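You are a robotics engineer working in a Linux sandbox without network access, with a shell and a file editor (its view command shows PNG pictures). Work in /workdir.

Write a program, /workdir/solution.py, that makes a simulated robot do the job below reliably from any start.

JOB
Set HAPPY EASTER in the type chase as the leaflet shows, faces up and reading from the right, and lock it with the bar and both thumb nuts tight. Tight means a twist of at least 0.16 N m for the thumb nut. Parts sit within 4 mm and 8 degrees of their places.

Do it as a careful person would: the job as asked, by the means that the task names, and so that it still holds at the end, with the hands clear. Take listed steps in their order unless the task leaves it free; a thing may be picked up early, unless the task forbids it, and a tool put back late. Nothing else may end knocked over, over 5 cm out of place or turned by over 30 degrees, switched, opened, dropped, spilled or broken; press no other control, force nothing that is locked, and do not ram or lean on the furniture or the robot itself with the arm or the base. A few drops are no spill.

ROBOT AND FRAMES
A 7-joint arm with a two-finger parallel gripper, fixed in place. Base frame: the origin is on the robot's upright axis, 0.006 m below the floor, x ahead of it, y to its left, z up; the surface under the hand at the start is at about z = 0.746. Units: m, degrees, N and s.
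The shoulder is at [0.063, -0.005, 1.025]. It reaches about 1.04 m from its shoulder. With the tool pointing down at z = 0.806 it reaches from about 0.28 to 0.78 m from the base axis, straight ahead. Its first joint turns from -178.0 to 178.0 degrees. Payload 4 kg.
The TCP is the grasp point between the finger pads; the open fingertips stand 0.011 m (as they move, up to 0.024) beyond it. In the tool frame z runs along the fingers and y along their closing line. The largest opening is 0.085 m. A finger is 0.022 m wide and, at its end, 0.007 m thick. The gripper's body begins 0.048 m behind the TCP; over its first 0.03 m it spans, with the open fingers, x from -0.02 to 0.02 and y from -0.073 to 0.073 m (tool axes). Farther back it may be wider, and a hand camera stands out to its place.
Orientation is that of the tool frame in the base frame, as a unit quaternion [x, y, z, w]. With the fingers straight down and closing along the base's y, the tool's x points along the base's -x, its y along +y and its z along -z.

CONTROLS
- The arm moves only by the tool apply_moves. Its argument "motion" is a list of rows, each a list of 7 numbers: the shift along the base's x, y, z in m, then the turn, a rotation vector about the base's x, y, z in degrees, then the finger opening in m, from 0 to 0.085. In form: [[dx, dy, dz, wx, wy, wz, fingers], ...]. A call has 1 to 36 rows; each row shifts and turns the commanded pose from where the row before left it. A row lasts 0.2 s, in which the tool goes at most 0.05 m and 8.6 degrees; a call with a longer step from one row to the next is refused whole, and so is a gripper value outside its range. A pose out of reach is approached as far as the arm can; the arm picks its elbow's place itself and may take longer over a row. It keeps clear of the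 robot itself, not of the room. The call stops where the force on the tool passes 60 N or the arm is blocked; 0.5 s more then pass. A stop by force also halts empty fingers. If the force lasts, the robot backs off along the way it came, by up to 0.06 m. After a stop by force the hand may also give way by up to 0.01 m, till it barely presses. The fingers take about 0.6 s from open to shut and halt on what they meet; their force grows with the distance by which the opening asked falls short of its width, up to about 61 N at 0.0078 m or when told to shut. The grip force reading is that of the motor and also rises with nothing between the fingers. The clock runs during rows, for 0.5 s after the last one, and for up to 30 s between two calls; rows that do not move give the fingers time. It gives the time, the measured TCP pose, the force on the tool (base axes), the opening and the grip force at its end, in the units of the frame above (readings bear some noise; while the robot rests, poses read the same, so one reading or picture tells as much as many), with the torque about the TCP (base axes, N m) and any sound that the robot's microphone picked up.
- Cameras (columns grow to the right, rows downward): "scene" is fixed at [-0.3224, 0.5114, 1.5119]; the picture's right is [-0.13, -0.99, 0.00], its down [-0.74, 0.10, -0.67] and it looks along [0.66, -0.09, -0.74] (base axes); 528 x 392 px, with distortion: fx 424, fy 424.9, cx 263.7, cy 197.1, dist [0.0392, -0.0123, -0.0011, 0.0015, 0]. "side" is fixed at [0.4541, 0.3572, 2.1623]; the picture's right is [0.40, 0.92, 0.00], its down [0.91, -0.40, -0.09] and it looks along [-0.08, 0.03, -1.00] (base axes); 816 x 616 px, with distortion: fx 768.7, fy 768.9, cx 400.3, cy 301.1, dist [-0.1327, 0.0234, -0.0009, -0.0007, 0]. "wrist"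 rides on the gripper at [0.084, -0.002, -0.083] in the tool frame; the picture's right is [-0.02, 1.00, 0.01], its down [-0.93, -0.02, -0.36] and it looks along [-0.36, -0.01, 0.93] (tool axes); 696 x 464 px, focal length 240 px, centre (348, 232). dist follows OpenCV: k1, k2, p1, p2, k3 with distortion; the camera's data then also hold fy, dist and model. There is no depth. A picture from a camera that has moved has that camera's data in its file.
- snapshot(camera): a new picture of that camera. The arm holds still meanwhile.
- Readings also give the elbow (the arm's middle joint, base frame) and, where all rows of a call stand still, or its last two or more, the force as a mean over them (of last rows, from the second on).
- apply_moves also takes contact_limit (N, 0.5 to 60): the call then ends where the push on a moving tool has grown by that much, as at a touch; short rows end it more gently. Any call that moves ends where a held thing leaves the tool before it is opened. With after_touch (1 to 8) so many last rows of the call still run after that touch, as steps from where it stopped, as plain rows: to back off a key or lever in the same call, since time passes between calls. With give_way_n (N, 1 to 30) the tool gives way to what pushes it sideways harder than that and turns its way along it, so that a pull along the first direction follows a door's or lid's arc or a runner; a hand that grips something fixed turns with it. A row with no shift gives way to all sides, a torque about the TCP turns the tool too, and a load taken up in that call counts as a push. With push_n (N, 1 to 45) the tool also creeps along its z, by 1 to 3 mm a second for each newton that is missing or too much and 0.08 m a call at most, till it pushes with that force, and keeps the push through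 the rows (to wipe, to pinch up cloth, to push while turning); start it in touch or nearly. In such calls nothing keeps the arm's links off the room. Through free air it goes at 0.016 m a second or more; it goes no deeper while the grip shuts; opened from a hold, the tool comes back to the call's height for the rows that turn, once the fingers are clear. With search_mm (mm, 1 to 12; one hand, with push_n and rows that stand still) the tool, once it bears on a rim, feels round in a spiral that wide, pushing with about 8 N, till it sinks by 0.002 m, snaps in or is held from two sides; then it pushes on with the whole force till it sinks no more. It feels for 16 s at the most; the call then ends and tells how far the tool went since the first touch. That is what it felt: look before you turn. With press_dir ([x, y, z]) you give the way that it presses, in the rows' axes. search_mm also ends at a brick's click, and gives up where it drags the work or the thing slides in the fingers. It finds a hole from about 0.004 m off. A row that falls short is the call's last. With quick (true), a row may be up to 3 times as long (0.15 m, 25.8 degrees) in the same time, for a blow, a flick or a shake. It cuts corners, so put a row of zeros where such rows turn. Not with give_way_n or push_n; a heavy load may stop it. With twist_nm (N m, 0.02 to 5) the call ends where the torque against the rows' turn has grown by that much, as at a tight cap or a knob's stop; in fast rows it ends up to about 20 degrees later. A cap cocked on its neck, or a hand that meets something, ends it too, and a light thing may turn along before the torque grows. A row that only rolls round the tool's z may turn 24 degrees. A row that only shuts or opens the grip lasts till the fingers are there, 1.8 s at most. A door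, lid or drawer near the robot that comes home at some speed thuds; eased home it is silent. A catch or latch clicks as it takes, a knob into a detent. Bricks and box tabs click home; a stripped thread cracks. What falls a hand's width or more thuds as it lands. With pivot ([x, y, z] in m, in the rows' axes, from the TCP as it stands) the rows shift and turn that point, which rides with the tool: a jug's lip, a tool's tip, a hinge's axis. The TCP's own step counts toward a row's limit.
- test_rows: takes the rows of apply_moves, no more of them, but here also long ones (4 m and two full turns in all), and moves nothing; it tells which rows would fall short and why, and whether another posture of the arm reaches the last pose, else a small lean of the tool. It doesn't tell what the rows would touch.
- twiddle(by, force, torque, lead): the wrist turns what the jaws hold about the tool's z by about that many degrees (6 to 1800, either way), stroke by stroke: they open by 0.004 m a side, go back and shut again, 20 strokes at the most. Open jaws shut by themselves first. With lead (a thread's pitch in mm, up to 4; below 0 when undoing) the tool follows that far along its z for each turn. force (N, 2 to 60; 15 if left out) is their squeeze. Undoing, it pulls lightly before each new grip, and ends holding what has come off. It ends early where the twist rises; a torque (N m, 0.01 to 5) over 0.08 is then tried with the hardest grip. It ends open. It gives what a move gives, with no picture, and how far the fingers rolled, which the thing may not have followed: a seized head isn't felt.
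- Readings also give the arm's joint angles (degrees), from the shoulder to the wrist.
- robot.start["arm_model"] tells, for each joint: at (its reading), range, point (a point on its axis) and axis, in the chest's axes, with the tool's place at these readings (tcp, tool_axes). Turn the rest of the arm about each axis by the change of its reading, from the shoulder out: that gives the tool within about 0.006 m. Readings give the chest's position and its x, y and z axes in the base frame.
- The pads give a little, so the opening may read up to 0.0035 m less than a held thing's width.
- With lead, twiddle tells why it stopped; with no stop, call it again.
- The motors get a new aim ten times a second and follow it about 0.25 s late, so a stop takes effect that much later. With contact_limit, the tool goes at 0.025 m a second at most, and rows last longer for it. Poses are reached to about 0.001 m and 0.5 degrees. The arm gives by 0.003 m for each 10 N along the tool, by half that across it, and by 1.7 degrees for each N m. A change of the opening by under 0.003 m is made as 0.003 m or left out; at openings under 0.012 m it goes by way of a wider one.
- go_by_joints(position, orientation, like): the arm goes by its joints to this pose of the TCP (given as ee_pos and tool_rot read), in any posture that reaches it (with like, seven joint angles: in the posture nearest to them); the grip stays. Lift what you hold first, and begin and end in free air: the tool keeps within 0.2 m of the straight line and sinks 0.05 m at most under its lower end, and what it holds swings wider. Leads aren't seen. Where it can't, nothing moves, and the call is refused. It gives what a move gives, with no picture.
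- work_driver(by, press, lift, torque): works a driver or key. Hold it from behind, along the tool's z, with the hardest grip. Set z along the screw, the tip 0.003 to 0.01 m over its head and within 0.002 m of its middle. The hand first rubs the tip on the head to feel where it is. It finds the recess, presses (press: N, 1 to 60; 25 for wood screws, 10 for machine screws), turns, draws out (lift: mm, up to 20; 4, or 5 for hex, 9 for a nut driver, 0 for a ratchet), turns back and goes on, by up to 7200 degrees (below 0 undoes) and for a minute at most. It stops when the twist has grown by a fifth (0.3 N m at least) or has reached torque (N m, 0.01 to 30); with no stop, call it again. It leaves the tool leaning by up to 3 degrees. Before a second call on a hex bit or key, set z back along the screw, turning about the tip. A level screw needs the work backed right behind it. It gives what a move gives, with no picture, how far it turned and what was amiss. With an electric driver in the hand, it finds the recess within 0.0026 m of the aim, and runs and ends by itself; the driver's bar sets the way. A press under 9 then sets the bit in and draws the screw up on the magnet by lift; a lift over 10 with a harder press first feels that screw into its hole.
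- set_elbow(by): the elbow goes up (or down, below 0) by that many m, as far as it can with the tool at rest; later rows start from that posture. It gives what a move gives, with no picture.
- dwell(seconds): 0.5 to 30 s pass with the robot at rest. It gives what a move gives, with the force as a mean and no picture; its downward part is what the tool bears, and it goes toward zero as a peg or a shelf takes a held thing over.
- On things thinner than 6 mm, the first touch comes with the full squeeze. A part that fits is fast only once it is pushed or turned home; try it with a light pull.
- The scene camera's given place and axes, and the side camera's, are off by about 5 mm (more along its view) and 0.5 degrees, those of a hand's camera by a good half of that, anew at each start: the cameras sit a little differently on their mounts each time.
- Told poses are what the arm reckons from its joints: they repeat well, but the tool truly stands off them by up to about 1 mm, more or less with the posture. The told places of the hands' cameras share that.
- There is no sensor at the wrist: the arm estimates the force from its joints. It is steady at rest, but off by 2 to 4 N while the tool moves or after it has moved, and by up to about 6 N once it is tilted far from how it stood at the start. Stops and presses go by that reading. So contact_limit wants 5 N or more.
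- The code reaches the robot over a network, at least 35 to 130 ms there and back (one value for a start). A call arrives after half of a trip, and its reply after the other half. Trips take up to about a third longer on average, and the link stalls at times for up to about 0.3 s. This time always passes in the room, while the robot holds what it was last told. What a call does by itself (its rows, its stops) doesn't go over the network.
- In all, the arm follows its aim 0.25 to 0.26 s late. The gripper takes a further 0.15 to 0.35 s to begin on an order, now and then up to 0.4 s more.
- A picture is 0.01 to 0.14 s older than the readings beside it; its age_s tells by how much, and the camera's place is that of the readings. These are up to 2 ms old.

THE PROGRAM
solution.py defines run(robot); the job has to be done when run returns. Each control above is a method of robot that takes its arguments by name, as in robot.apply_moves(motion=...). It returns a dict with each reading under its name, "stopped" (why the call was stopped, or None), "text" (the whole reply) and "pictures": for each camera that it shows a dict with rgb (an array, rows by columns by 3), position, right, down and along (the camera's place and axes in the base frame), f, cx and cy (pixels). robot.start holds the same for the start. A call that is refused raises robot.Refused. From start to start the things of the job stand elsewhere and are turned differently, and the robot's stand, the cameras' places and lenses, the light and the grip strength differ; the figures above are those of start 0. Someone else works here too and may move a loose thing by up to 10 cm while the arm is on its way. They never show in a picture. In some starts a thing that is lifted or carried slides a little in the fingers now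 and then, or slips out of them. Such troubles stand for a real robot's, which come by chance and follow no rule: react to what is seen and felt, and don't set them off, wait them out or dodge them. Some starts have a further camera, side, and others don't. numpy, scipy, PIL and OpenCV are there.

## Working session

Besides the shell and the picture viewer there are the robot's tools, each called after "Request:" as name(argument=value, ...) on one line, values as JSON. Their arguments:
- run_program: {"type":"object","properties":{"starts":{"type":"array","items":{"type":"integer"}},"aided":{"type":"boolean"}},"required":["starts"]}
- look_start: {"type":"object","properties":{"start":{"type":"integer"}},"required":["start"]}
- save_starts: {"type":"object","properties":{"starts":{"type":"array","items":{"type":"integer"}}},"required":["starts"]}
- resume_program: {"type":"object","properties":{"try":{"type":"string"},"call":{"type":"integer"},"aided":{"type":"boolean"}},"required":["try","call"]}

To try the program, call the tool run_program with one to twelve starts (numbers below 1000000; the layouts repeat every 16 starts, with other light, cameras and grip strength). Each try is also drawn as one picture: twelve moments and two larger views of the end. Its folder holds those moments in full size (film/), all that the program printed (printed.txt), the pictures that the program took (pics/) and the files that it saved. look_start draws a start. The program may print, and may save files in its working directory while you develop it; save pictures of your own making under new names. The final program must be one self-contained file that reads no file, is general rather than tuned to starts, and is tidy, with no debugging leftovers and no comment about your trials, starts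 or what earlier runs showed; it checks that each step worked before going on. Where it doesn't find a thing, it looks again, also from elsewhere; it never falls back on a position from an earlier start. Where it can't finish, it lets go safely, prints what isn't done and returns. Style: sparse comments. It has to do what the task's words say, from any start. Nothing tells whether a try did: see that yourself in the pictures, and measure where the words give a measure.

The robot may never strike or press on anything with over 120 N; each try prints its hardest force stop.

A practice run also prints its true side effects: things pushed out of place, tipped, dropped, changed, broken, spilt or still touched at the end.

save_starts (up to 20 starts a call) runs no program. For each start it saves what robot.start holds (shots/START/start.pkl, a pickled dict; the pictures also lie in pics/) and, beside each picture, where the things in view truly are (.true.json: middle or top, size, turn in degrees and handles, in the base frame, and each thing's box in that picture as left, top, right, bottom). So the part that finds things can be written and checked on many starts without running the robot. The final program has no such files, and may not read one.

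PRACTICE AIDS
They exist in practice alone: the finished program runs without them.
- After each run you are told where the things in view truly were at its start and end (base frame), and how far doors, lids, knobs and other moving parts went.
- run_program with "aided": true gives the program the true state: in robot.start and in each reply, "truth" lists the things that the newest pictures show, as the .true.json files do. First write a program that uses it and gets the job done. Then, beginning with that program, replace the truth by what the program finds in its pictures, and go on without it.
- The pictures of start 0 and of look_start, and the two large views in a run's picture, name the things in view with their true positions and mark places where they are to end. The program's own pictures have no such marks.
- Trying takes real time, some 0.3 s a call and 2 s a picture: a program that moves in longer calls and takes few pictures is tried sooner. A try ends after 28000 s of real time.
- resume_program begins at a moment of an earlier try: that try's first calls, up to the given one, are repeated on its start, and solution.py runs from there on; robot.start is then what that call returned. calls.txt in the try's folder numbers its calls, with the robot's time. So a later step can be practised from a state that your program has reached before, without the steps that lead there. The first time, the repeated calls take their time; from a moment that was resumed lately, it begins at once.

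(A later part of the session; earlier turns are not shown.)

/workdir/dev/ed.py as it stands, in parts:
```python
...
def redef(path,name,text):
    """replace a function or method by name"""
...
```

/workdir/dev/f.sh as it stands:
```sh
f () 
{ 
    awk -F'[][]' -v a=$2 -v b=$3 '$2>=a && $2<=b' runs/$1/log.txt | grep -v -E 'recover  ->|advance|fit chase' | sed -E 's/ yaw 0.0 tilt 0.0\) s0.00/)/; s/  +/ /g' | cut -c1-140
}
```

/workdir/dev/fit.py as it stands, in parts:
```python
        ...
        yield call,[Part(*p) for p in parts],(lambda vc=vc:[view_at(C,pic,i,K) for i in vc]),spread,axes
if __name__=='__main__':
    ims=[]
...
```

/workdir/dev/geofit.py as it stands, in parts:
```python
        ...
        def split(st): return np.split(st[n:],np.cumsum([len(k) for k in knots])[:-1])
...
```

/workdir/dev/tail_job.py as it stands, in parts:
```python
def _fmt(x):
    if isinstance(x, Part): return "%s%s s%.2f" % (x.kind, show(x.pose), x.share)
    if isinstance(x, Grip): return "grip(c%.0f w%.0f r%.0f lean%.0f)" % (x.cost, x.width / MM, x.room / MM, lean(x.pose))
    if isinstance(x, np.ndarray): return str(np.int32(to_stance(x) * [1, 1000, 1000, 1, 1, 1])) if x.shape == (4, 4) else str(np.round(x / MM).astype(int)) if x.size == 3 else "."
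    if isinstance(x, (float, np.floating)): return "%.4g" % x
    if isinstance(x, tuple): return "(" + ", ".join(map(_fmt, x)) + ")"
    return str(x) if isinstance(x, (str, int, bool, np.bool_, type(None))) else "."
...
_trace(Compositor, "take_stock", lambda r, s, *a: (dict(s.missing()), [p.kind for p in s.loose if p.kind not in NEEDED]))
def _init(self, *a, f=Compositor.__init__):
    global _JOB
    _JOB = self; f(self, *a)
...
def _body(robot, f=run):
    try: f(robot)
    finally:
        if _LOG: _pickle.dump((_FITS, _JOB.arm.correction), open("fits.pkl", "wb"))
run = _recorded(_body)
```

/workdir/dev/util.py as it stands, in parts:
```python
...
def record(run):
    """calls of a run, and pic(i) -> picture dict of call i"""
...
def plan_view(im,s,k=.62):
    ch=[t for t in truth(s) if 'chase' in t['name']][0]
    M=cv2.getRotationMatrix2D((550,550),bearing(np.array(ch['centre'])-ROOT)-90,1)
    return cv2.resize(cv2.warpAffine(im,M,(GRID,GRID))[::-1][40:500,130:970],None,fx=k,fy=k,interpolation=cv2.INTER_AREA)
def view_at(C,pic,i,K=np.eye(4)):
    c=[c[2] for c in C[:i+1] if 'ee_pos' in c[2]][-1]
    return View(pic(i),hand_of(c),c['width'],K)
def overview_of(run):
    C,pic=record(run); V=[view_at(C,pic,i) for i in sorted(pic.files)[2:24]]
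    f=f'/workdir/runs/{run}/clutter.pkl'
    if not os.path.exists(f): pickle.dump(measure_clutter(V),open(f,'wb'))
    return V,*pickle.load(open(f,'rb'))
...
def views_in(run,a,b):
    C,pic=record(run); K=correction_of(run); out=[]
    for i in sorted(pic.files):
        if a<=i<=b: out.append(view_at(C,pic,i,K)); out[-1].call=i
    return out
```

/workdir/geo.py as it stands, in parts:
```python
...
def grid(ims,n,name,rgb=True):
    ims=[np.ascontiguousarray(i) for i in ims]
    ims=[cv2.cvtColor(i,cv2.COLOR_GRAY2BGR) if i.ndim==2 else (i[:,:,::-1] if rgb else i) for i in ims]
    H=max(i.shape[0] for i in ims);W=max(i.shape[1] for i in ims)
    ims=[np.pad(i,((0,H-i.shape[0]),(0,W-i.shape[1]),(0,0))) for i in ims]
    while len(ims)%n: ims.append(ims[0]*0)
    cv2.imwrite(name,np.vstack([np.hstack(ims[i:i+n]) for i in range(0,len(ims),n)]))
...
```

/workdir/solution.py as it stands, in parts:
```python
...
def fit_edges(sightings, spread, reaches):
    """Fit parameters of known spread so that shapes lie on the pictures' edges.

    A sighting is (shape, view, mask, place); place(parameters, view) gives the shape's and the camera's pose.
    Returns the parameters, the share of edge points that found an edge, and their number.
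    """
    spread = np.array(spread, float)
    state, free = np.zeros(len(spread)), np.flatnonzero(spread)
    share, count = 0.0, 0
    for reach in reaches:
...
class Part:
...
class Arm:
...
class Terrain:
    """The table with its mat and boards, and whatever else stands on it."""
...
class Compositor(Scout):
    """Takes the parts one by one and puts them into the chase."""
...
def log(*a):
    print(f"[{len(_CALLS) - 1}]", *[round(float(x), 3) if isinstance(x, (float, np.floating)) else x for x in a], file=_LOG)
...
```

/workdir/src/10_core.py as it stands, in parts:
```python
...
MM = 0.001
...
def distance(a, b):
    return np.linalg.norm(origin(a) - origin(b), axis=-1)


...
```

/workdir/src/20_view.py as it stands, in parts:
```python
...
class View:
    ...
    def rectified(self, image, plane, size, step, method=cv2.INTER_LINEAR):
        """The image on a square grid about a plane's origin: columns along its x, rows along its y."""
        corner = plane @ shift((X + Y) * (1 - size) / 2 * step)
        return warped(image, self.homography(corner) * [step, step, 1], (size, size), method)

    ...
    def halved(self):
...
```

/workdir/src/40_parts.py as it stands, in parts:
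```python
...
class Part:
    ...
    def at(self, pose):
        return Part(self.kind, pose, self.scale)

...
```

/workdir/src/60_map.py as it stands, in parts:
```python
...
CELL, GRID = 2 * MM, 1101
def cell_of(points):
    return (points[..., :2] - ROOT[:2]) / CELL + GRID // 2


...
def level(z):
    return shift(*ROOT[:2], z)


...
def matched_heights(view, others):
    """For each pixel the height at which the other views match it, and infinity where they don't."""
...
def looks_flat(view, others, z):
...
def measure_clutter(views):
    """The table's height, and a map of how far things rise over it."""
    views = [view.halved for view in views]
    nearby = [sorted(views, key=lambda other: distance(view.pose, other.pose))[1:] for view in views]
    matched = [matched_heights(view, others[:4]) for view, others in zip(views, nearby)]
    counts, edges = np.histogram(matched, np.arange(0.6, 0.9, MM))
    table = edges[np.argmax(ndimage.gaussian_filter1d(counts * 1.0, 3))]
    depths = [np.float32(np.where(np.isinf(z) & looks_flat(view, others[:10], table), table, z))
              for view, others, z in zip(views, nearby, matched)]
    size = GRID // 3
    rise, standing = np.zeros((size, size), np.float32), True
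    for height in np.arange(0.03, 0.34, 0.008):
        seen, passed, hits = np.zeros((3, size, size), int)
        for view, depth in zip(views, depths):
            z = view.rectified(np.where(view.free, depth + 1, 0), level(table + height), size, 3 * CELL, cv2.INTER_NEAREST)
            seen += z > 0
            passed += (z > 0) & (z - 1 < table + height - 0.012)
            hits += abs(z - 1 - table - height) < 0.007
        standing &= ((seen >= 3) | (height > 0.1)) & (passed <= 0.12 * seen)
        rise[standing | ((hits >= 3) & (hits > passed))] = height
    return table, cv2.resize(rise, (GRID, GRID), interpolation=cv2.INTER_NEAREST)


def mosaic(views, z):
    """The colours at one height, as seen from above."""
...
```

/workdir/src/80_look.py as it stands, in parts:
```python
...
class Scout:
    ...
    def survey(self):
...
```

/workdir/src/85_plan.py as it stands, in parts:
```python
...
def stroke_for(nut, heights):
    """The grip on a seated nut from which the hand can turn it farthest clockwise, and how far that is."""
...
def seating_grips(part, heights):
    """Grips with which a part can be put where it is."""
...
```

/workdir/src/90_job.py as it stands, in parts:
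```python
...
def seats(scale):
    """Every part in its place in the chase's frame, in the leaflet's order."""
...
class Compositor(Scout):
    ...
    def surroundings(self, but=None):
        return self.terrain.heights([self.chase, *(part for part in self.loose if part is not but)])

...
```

View /workdir/v/a.jpg

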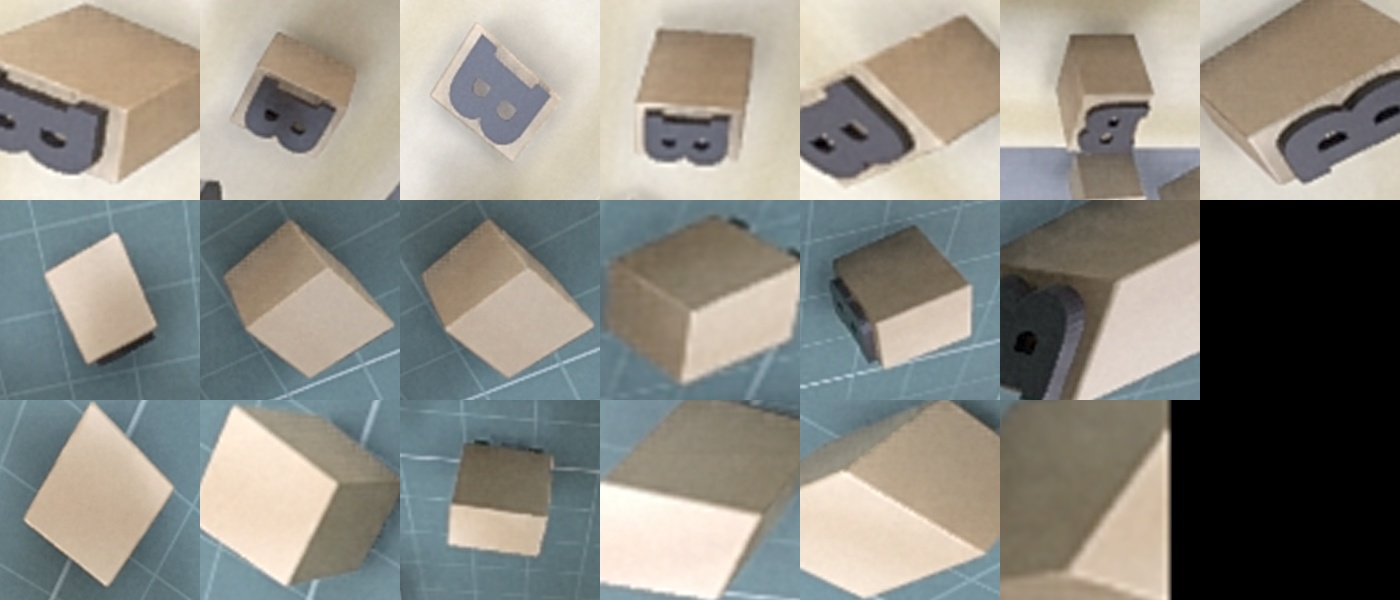

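```bash
cd /workdir && cat > dev/replay.py <<'E'
"""state(run, call): the job as it stood when that call was about to be made (run's own solution replayed), rebuilt on current sources"""
from dev.util import *
import dev.util as U, io, contextlib as cl
class Stop(BaseException): pass
def _plain(p): return p and (p.kind,p.pose,p.scale)
def replay(run,calls):
    C,pic=record(run); G={'_REPLAY':1,'__name__':'sol'}; n=[0]
    class R:
        Refused=type('Refused',(Exception,),{})
        start=dict(C[0][2])
        def __getattr__(self,name):
            def call(**kw):
                n[0]+=1; i=n[0]
                if i in calls:
                    j=G['_JOB']; a=j.arm
                    pickle.dump(dict(terrain=vars(j.terrain),chase=_plain(j.chase),held=_plain(j.held),loose=[*map(_plain,j.loose)],seated=[*map(_plain,j.seated)],azimuth=j.azimuth,
                        arm={k:v for k,v in vars(a).items() if k not in('robot','sample')}),open(f'/tmp/state_{run}_{i}.pkl','wb'))
                    if i==max(calls): raise Stop
                assert C[i][0]==name,(i,name)
                r=dict(C[i][2])
                if i in pic.files: r['pictures']={'wrist':pic(i)}
                return r
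            return call
    exec(compile(open(f'/workdir/runs/{run}/solution.py').read(),'sol','exec'),G)
    out=io.StringIO()
    with cl.suppress(Stop),cl.redirect_stdout(out): G['run'](R())
    if n[0]<max(calls): print(out.getvalue()[-800:])
def state(run,call,also=()):
    f=f'/tmp/state_{run}_{call}.pkl'
    if not os.path.exists(f): replay(run,[call,*also])
    return rebuilt(run,pickle.load(open(f,'rb')))
def rebuilt(run,s):
    C,pic=record(run)
    arm=Arm.__new__(Arm); vars(arm).update(s['arm']); arm.sample=view_at(C,pic,1)
    j=Compositor(arm,s['azimuth']); j.terrain=Terrain.__new__(Terrain); vars(j.terrain).update(s['terrain'])
    j.chase,j.held=Part(*s['chase']),s['held'] and Part(*s['held']); j.loose,j.seated=[Part(*p) for p in s['loose']],[Part(*p) for p in s['seated']]
    return j
def saved(run,call):
    """the last state saved by the dev tail at or before a call"""
    import zlib
    S=pickle.load(open(f'/workdir/runs/{run}/states.pkl','rb')); c,s=[x for x in S if x[0]<=call][-1]
    return rebuilt(run,pickle.loads(zlib.decompress(s)))
E
python3 - <<'E'
from dev.ed import *
sub('dev/tail_job.py','''def _init(self''','''_STATES = []
def _saving(name):
    f = getattr(Compositor, name)
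    def g(j, *a, **k):
        import zlib
        pl = lambda p: p and (p.kind, p.pose, p.scale)
        if _LOG: _STATES.append((len(_CALLS) - 1, zlib.compress(_pickle.dumps(dict(terrain=vars(j.terrain), chase=pl(j.chase), held=pl(j.held), loose=[*map(pl, j.loose)],
            seated=[*map(pl, j.seated)], azimuth=j.azimuth, arm={k: v for k, v in vars(j.arm).items() if k not in ("robot", "sample")})), 1)))
        return f(j, *a, **k)
    setattr(Compositor, name, g)
for _n in ("advance", "take_stock", "inspect", "put_in", "set_down"): _saving(_n)
def _quiet(name):
    f = getattr(Compositor, name)
    def g(*a, **k):
        try: return f(*a, **k)
        except Mishap as e:
            if not getattr(e, "told", 0): log("!!", name, _fmt(a[1]), e); e.told = 1
            raise
    setattr(Compositor, name, g)
_quiet("look_at")
def _init(self''','''open("fits.pkl", "wb"))''','''open("fits.pkl", "wb")); _pickle.dump(_STATES, open("states.pkl", "wb"))''')
E
(time python3 -c "
from dev.replay import *
state('019_start103',120,[523])") 2>&1 | tail -12 &
. dev/f.sh; f 019_start104 385 440 | grep -E 'identify|take |set_down|install' | head; python3 -c "
from dev.replay import *
state('019_start104',470)"; wait
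```

```text
[390] set_down [-14 467 774 -75 0 0] t=690
[399] identify [ 512 -119 761] True -> R(512.3 -118.3 748.6 yaw 179.7 tilt 0.0) s0.89 
[399] take R(512.3 -118.3 748.6 yaw 179.7 tilt 0.0) s0.89 grip(c1 w19 r14 lean0) t=710
[405] set_down [ -6 408 774 -3 0 0] t=722
[414] identify [466 -48 760] True -> R(465.9 -48.1 748.2 yaw -100.0 tilt 0.0) s0.83 
[414] take R(465.9 -48.1 748.2 yaw -100.0 tilt 0.0) s0.83 grip(c3 w19 r14 lean0) t=740
[420] set_down [-13 455 774 103 0 0] t=754
[429] identify [ 502 -108 760] True -> R(501.4 -107.6 748.8 yaw -0.4 tilt 0.0) s0.86 
[429] take R(501.4 -107.6 748.8 yaw -0.4 tilt 0.0) s0.86 grip(c1 w19 r14 lean0) t=771
[435] set_down [ -5 407 774 -24 0 0] t=782

real	2m58.079s
user	2m56.980s
sys	0m0.698s
```

```bash
cd /workdir && cat > /tmp/a.py <<'E'
from dev.replay import *
def hm(j,H,c,r=70):
    u,v=np.int32(cell_of(c)); im=cv2.applyColorMap(np.uint8(np.clip(np.sqrt(np.maximum(H-j.terrain.table,0)/.3),0,1)*255),cv2.COLORMAP_TURBO)[...,::-1]
    return cv2.resize(im[v-r:v+r,u-r:u+r][::-1],(380,380),interpolation=cv2.INTER_NEAREST)
def cm(V,z,c,r=70):
    u,v=np.int32(cell_of(c)); return cv2.resize(np.uint8(mosaic(V,z))[v-r:v+r,u-r:u+r][::-1],(380,380))
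j=state('019_start104',470); S=seats(j.chase.scale); R=[p for p in j.loose if p.kind=='R']
H=j.surroundings(R[0] if R else None)
print([(s.kind,len(seating_grips(s.at(j.chase.pose@s.pose),H))) for s in S[:-2]])
for s in S[-2:]:
    try: print(stroke_for(s.at(j.chase.pose@s.pose),H)[1])
    except Mishap as e: print(e)
ims=[hm(j,H,j.chase.centre,100),cm(views_in('019_start104',4,47),j.terrain.table+.01,j.chase.centre,100)]
j=state('019_start103',120); c=np.array([.406,-.067,0])
ims+=[hm(j,j.surroundings(),c,100),cm(views_in('019_start103',4,47),j.terrain.table+.025,c,100)]
grid(ims,4,'v/a.jpg')
E
python3 -c "exec(open('/tmp/a.py').read())"; sed -n 2,6p /tmp/a.py >> dev/replay.py
```

```text
[('bar', 377), ('daisy', 12), ('H', 12), ('A', 12), ('P', 12), ('P', 12), ('Y', 12), ('daisy', 12), ('E', 12), ('A', 12), ('S', 12), ('T', 10), ('E', 2), ('R', 0), ('egg', 0)]
312
108
```

View /workdir/v/a.jpg

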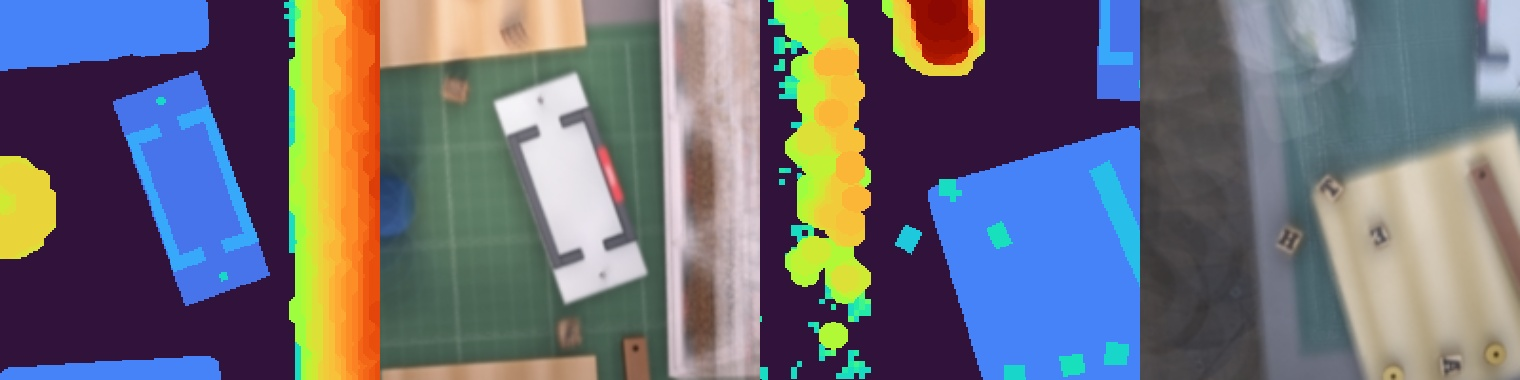

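```bash
cd /workdir && cat > /tmp/a.py <<'E'
from dev.replay import *
import inspect
src=open('src/60_map.py').read()
src=src.replace("    size = GRID // 3\n","    return table,views,depths\n    size = GRID // 3\n"); exec(src)
for run in sys.argv[1:]:
    V=views_in(run,4,47) if run>='017' else survey(int(run.split('start')[1]))[0]
    table,views,depths=measure_clutter(V)
    pickle.dump(depths,open(f'/tmp/dep_{run}.pkl','wb'))
E
python3 -c "exec(open('/tmp/a.py').read())" 019_start103 019_start104 019_start96 019_start105 018_start18 &
python3 -c "exec(open('/tmp/a.py').read())" 018_start21 016_start27 015_start26 013_start7 015_start28; wait
cat > /tmp/b.py <<'E'
from dev.replay import *
ims=[]
for run in '019_start103 019_start104 016_start27 018_start18'.split():
    s=int(run.split('start')[1]); V=views_in(run,4,47) if run>='017' else survey(s)[0]; D=pickle.load(open(f'/tmp/dep_{run}.pkl','rb'))
    table=overview_of(run)[1]; size=GRID//3; seen,passed=np.zeros((2,size,size))
    for v,d in zip(V,D):
        v=v.halved; z=v.rectified(np.where(v.free,d+1,0),level(table+.04),size,3*CELL,cv2.INTER_NEAREST); seen+=z>0; passed+=(z>0)&(z-1<table+.028)
    big=lambda a:cv2.resize(np.float32(a),(GRID,GRID),interpolation=cv2.INTER_NEAREST)
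    im=np.uint8(mosaic(V,table+.01)); st=big((seen>=3)&(passed<=.12*seen))>0
    im[st]=cv2.applyColorMap(np.uint8(np.minimum(big(seen)*16,255)),cv2.COLORMAP_TURBO)[...,::-1][st]
    ims.append(plan_view(im,s%16,.46))
    i=5; d=D[i]; x=V[i].halved.rgb.copy(); x[np.isinf(d)&(V[i].halved.free>0)]=(255,0,0); x[np.isfinite(d)&(d>table+.03)]=(0,0,255); ims.append(x)
grid(ims,4,'v/a.jpg')
E
python3 -c "exec(open('/tmp/b.py').read())"
```

```text
(no output)
```

View /workdir/v/a.jpg

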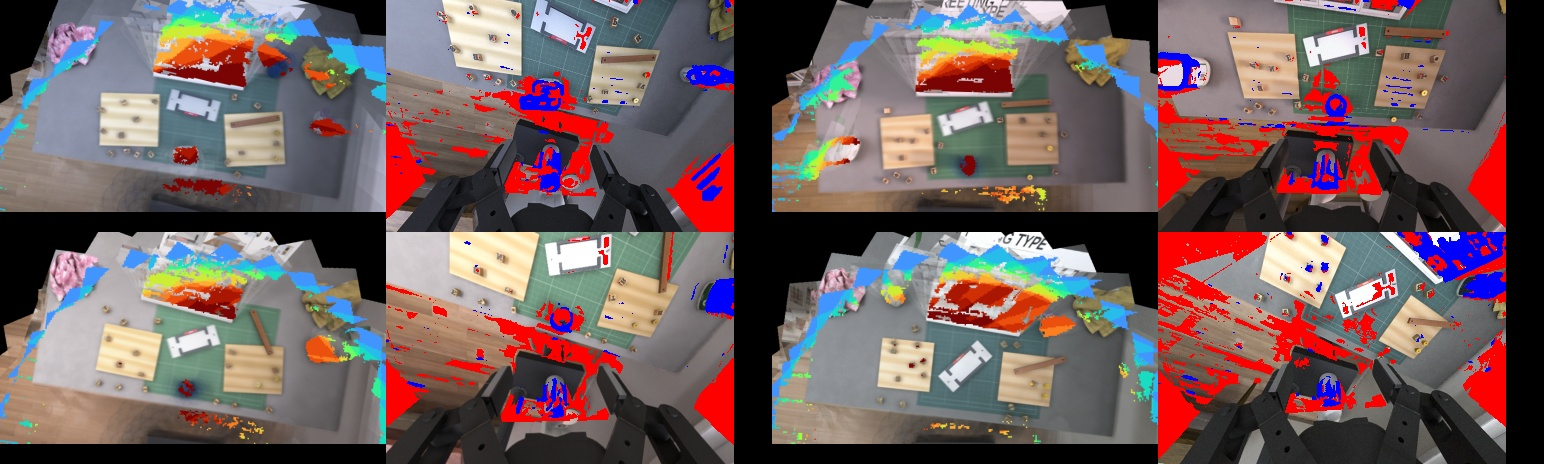

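```bash
cd /workdir && python3 - <<'E'
from dev.ed import *
redef('60','measure_clutter','''
def measure_depths(views):
    """The table's height, and for each halved view the height of what each pixel shows."""
    views = [view.halved for view in views]
    nearby = [sorted(views, key=lambda other: distance(view.pose, other.pose))[1:] for view in views]
    matched = [matched_heights(view, others[:4]) for view, others in zip(views, nearby)]
    counts, edges = np.histogram(matched, np.arange(0.6, 0.9, MM))
    table = edges[np.argmax(ndimage.gaussian_filter1d(counts * 1.0, 3))]
    return table, [np.float32(np.where(np.isinf(z) & looks_flat(view, others[:10], table), table, z))
                   for view, others, z in zip(views, nearby, matched)]


def measure_clutter(views):
    """The table's height, and a map of how far things rise over it."""
    table, depths = measure_depths(views)
    size = GRID // 3
    rise, standing = np.zeros((size, size), np.float32), None
    for height in np.arange(0.03, 0.34, 0.008):
        seen, passed, hits, blocked = np.zeros((4, size, size), int)
        for view, depth in zip((view.halved for view in views), depths):
            z = view.rectified(np.where(view.free, depth + 1, 0), level(table + height), size, 3 * CELL, cv2.INTER_NEAREST)
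            seen += z > 0
            passed += (z > 0) & (z - 1 < table + height - 0.012)
            hits += abs(z - 1 - table - height) < 0.007
            blocked += np.isfinite(z) & (z - 1 > table + height - 0.012)
        if standing is None:
            standing = cv2.blur(blocked / (seen + 0.1), (5, 5)) > 0.13
        standing &= ((seen >= 3) | (height > 0.1)) & (passed <= 0.12 * seen)
        rise[standing | ((hits >= 3) & (hits > passed))] = height
    return table, cv2.resize(rise, (GRID, GRID), interpolation=cv2.INTER_NEAREST)
''')
E
cat > /tmp/b.py <<'E'
from dev.replay import *
import dev.util as U
ims=[]
for run in '019_start103 019_start104 019_start96 019_start105 018_start18 016_start27 015_start26 013_start7 015_start28'.split():
    s=int(run.split('start')[1]); V=views_in(run,4,47) if run>='017' else survey(s)[0]; D=pickle.load(open(f'/tmp/dep_{run}.pkl','rb'))
    d=np.array(D); c,e=np.histogram(d,np.arange(.6,.9,MM)); table=e[c.argmax()]
    U.measure_depths=lambda v:(table,D)
    rise=U.measure_clutter(V)[1]
    im=np.uint8(mosaic(V,table+.01)); im[rise>0]=cv2.applyColorMap(np.uint8(rise*750),cv2.COLORMAP_TURBO)[...,::-1][rise>0]
    ims.append(plan_view(im,s%16,.6))
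grid(ims,3,'v/a.jpg')
E
python3 -c "exec(open('/tmp/b.py').read())"
```

```text
(no output)
```

View /workdir/v/a.jpg

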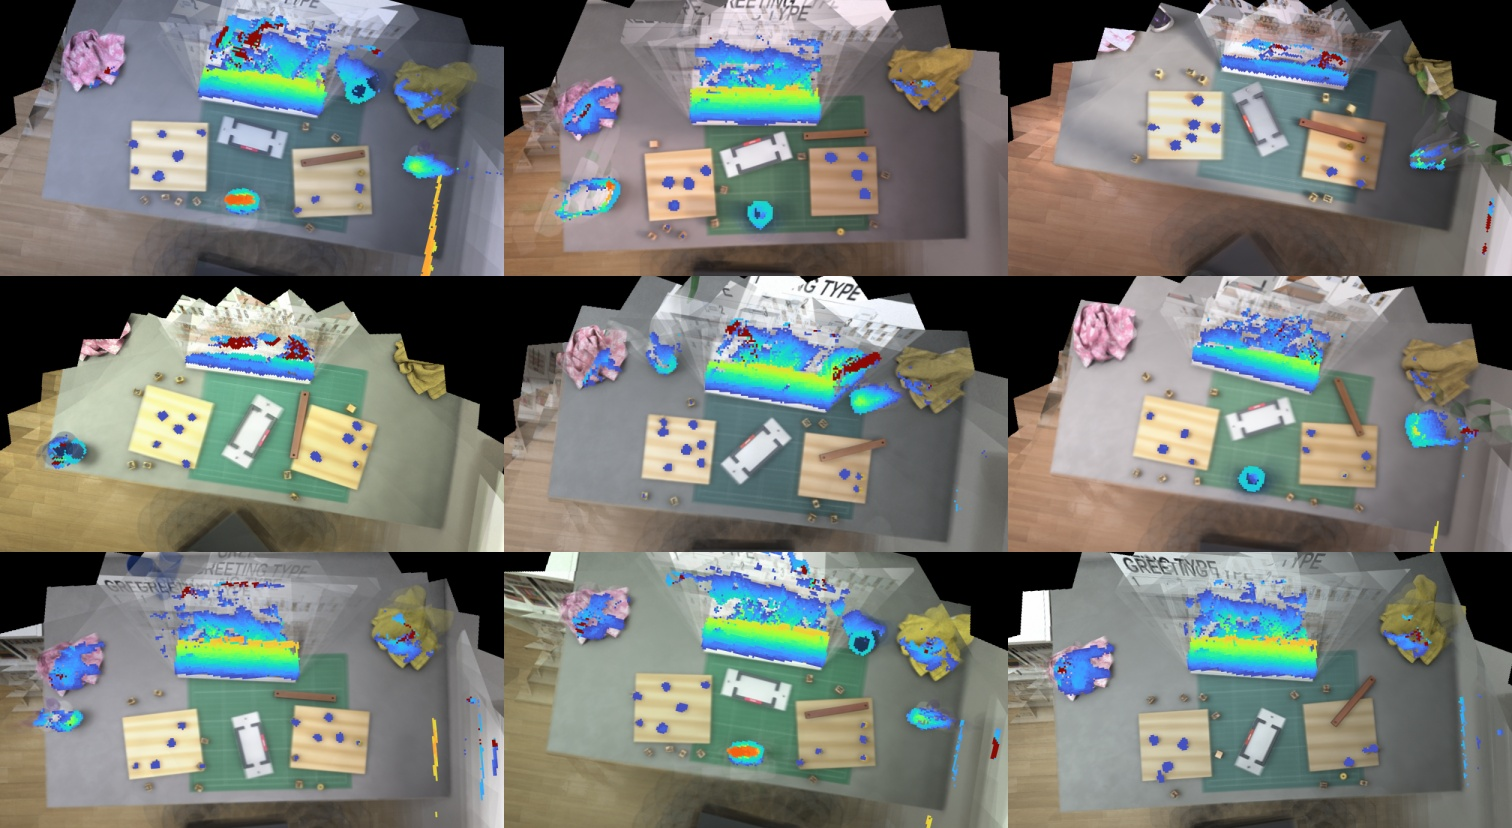

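```bash
cd /workdir && . dev/f.sh; f 019_start96 260 312 | grep -v '  fit'; f 019_start104 236 244 | grep held;  echo; grep -h -E '(fit|held) bar|lower .* 0.003|lower .* 0.004' runs/019_start10[45]/log.txt | grep -A1 bar | grep -v '^--' | cut -c1-100; f 019_start105 100 139 | grep -E 'block|None';  grep -h NUT runs/019_start105/log.txt; f 019_start105 493 999 | grep -E 'touch|lower|!!'
```

```text
[260] fit E ok s0.82 0.84 [ 0.4 0.2 -0. 0.4 -0.4 0.5]
[260] in_place E(58.0 -25.4 0.0) -> True 
[260] install A(38.9 -25.4 0.0) t=448
[260] take block(694.6 346.4 747.1 yaw 22.5 tilt 0.0) s0.68 grip(c6 w20 r14 lean8) t=448
[262] fit block ok s0.84 [-0.1 0.4 -0. 0. 0. 0.6]
[266] held block s0.53 [ 0.9 0. 0.1 -0. 0.4 0. ] w20.8
[266] set_down [ 60 480 772 -60 3 -6] t=460
[268] held block s0.25 [-0. 0. 0. 0. -1.5 -0. ] w20.8
[268] !! set_down [ 60 480 772 -60 3 -6] it slid in the fingers
[269] held block s0.25 [-0.1 0. -0. -0. -0.2 -0. ] w20.8
[269] set_down [ 60 480 772 -60 4 -7] t=464
[271] held block s0.48 [-0.5 0. -0.1 0. -1.4 -0. ] w20.8
[282] identify [291 420 760] True -> A(279.9 420.2 759.0 yaw -89.5 tilt 90.0) s0.84 
[282] take A(279.9 420.2 759.0 yaw -89.5 tilt 90.0) s0.84 grip(c17 w21 r14 lean38) t=484
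[284] fit A ok s0.95 [ 1. -0.3 -0. 0. 0. -0.5]
[288] held A s0.76 [ 0.2 0. 0. 0. 0.4 -0. ] w20.8
[288] set_down [ 46 458 775 83 -4 -37] t=498
[290] held A s0.90 [ 2.6 -0.2 1.5 -0. 16.1 0. ] w20.8
[290] !! set_down [ 46 458 775 83 -4 -37] it slid in the fingers
[292] held A s0.90 [ 0.2 -0.1 -0. -0. 0. 0. ] w20.8
[292] set_down [ 62 490 782 47 -24 -26] t=504
[294] held A s0.90 [ 0.3 0.1 0. -0. -0.2 0.1] w20.8
[301] identify [292 420 762] True -> A(289.4 425.4 746.9 yaw -160.6 tilt 0.0) s0.87 
[301] take A(289.4 425.4 746.9 yaw -160.6 tilt 0.0) s0.87 grip(c2 w25 r14 lean0) t=517
[303] fit A ok s0.87 0.77 [ 0.3 -0.2 -0. -0. -0. 0.2]
[307] held A s0.75 [-0.4 -0.2 0. 0. 0.2 -0.1] w24.8
[307] put_in A(38.9 -25.4 0.0) t=528
[310] held A s0.82 [-0.3 0.1 0.1 -0. 0.5 -0. ] w24.8
[311] lower [ 54 584 791 -155 0 0] 0.004115 -> None [-0.01 -0.29 -0.96]
[240] held P s0.82 [ 0.3 -0. 0.1 -0. -0.1 0. ] w23.2
[242] held P s0.84 [ 2.5 0.1 0.7 -0. 19.8 0. ] w23.2
[244] held P s0.84 [-0.1 0. -0. -0. -0.1 0. ] w23.2

[123]     fit bar NO s0.19 [-0.2  0.2 -0.   0.1 -0.  -0.7]
[135]     fit bar ok s0.97 [ 0.   0.6 -0.2  0.9 -0.3 -0. ]
[139]     held bar s0.97 [ 0.  -0.1  0.  -0.   0.7 -0.1] w23.5
[141]     held bar s0.94 [ 0.3 -0.1  0.  -0.   0.1  0. ] w23.5
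[144]   lower [  1 506 781 -72   0   0] 0.003912 -> None [1.   0.1  0.14]
[147]     fit bar ok s0.96 [ 0.4 -0.1 -0.6  1.6 -1.3 -0.2]
[157]     fit bar ok s0.93 [ 0.4 -0.1 -0.5 -0.2 -0.1  0.1]
[166]   lower [  6 471 792 103   0   0] 0.003912 -> None [-0.39  0.12 -0.95]
[141]     fit bar ok s0.99 [ 0.   0.3 -0.1 -0.5  0.2 -0.1]
[145]     held bar s0.98 [-0.3  0.4  0.1  0.   0.2  0.3] w24.8
[147]     held bar s0.97 [-0.1 -0.1  0.1  0.   0.  -0.1] w24.8
[150]   lower [ 49 504 771 -30   0   0] 0.004118 -> None [-0.53 -0.74  0.26]
[153]     fit bar ok s0.99 [ 2.3  1.1 -0.8  0.9  1.  -0.1]
[163]     fit bar ok s0.95 [ 1.   0.2 -1.  -0.5 -0.2 -0. ]
[172]   lower [ 49 561 784 -29   0   0] 0.004118 -> None [-0.24 -0.12  0.05]
[103] identify [268 890 755] True -> None 
[119] identify [114 556 755] True -> block(114.2 557.8 767.3 yaw -141.0 tilt 180.0) s0.75 
[129] identify [ 48 522 755] True -> None 
[139] take_stock [387 384 757] 0.8 -> None ({'egg': 1}, ['N', 'block'])
[732]   NUT total 2652 sweep 312 depth 3.0 312:23(h6.2) 312:14(h5.2) 312:22(h4.4) 312:28(h3.5) 312:26(h2.5) 312:33(h1.7) 222:19(h1.0) 24:27(h1.0) 24:8(h0.9) 24:11(h0.8) 16:11(h0.8) 24:24(h0.7) 24:30(h0.6) 24:15(h0.6) 24:18(h0.5) 24:18(h0.4) 24:15(h0.4) 24:16(h0.3) 24:23(h0.2) 24:22(h0.2) 24:8(h0.1) 20S:14(h0.0) 10 15 16 3 16 19 24 18 18 30 30 39 30 27 24 36 31 28 16 18 26 10 16 22 0 14 17 13 13 15 24:17(h-0.3) 24:37(h-0.3) 14 11 18 18 14 31 22 17 27 30 23 18 9 10 23 25 13 14 5 18 13 14 24:10(h-0.5) 18S:8(h-0.6) 51 -1 41 44 61 34 78 63
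[898]   NUT total 2657 sweep 312 depth 3.0 312:17(h7.1) 312:22(h6.1) 312:17(h5.3) 312:26(h4.4) 312:21(h3.5) 312:13(h2.7) 312:13(h1.5) 138:5(h1.4) 96:30(h1.1) 24:30(h1.0) 24:26(h1.0) 24:28(h0.9) 4:16(h0.9) 24:12(h0.6) 24:37(h0.5) 7 22 32 6 17 28 17 25 3 16 18 23 18 30 17 13 24 28 26 24 12 12 9 28 21 7 9 10 13 16 24:18(h0.3) 15S:-1(h0.2) 60 1 66 11 39 40 43 95
[506] apply_moves ['contact_limit'] row 9: touch [0.3, 1.6, 0.4] 
[508] lower [ 50 440 785 -31 0 0] 0.004118 -> None [-0. -1.01 0.08]
[530] apply_moves ['contact_limit'] row 7: touch [0.6, -0.1, 0.0] 
[530] lower [ 44 594 792 155 0 0] 0.007412 -> None [ 0.31 -0.37 6.16]
[746] apply_moves ['contact_limit'] row 8: touch [1.3, 1.3, -0.9] 
[748] apply_moves ['contact_limit'] row 3: touch [1.0, 1.6, 0.7] 
[748] lower [ 56 418 792 155 0 0] 0.007412 -> None [1.35 0.08 5.22]
```

```bash
cd /workdir && wc -l src/*.py dev/*.py && cat build.sh
```

```text
   130 src/10_core.py
   137 src/20_view.py
   145 src/30_fit.py
   156 src/40_parts.py
   133 src/50_arm.py
    98 src/60_map.py
   100 src/65_terrain.py
   216 src/70_find.py
   242 src/80_look.py
   124 src/85_plan.py
    99 src/88_nut.py
   220 src/90_job.py
     9 dev/clutter.py
    17 dev/ed.py
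    29 dev/faces.py
    18 dev/fit.py
    12 dev/fitchase.py
    14 dev/fitstat.py
    37 dev/geofit.py
    17 dev/glyphs.py
    12 dev/judge.py
    16 dev/knurl.py
    30 dev/nutfit.py
    20 dev/pads.py
     5 dev/pic.py
    47 dev/replay.py
    33 dev/s1.py
    20 dev/sbn.py
    17 dev/t1.py
    16 dev/t10.py
    10 dev/t2.py
    23 dev/t3.py
    14 dev/t4.py
    13 dev/t5.py
    19 dev/t6.py
    32 dev/t7.py
     9 dev/t8.py
    14 dev/t9.py
    20 dev/tail_exp1.py
    34 dev/tail_exp2.py
    84 dev/tail_job.py
    38 dev/tail_log.py
     8 dev/tw.py
    74 dev/util.py
  2561 total
#!/bin/bash
# usage: build.sh [dev tails...]
cd /workdir; cat src/*.py > solution.py
for t in "$@"; do cat dev/tail_$t.py >> solution.py; done
python3 -m py_compile solution.py && wc -l solution.py
```

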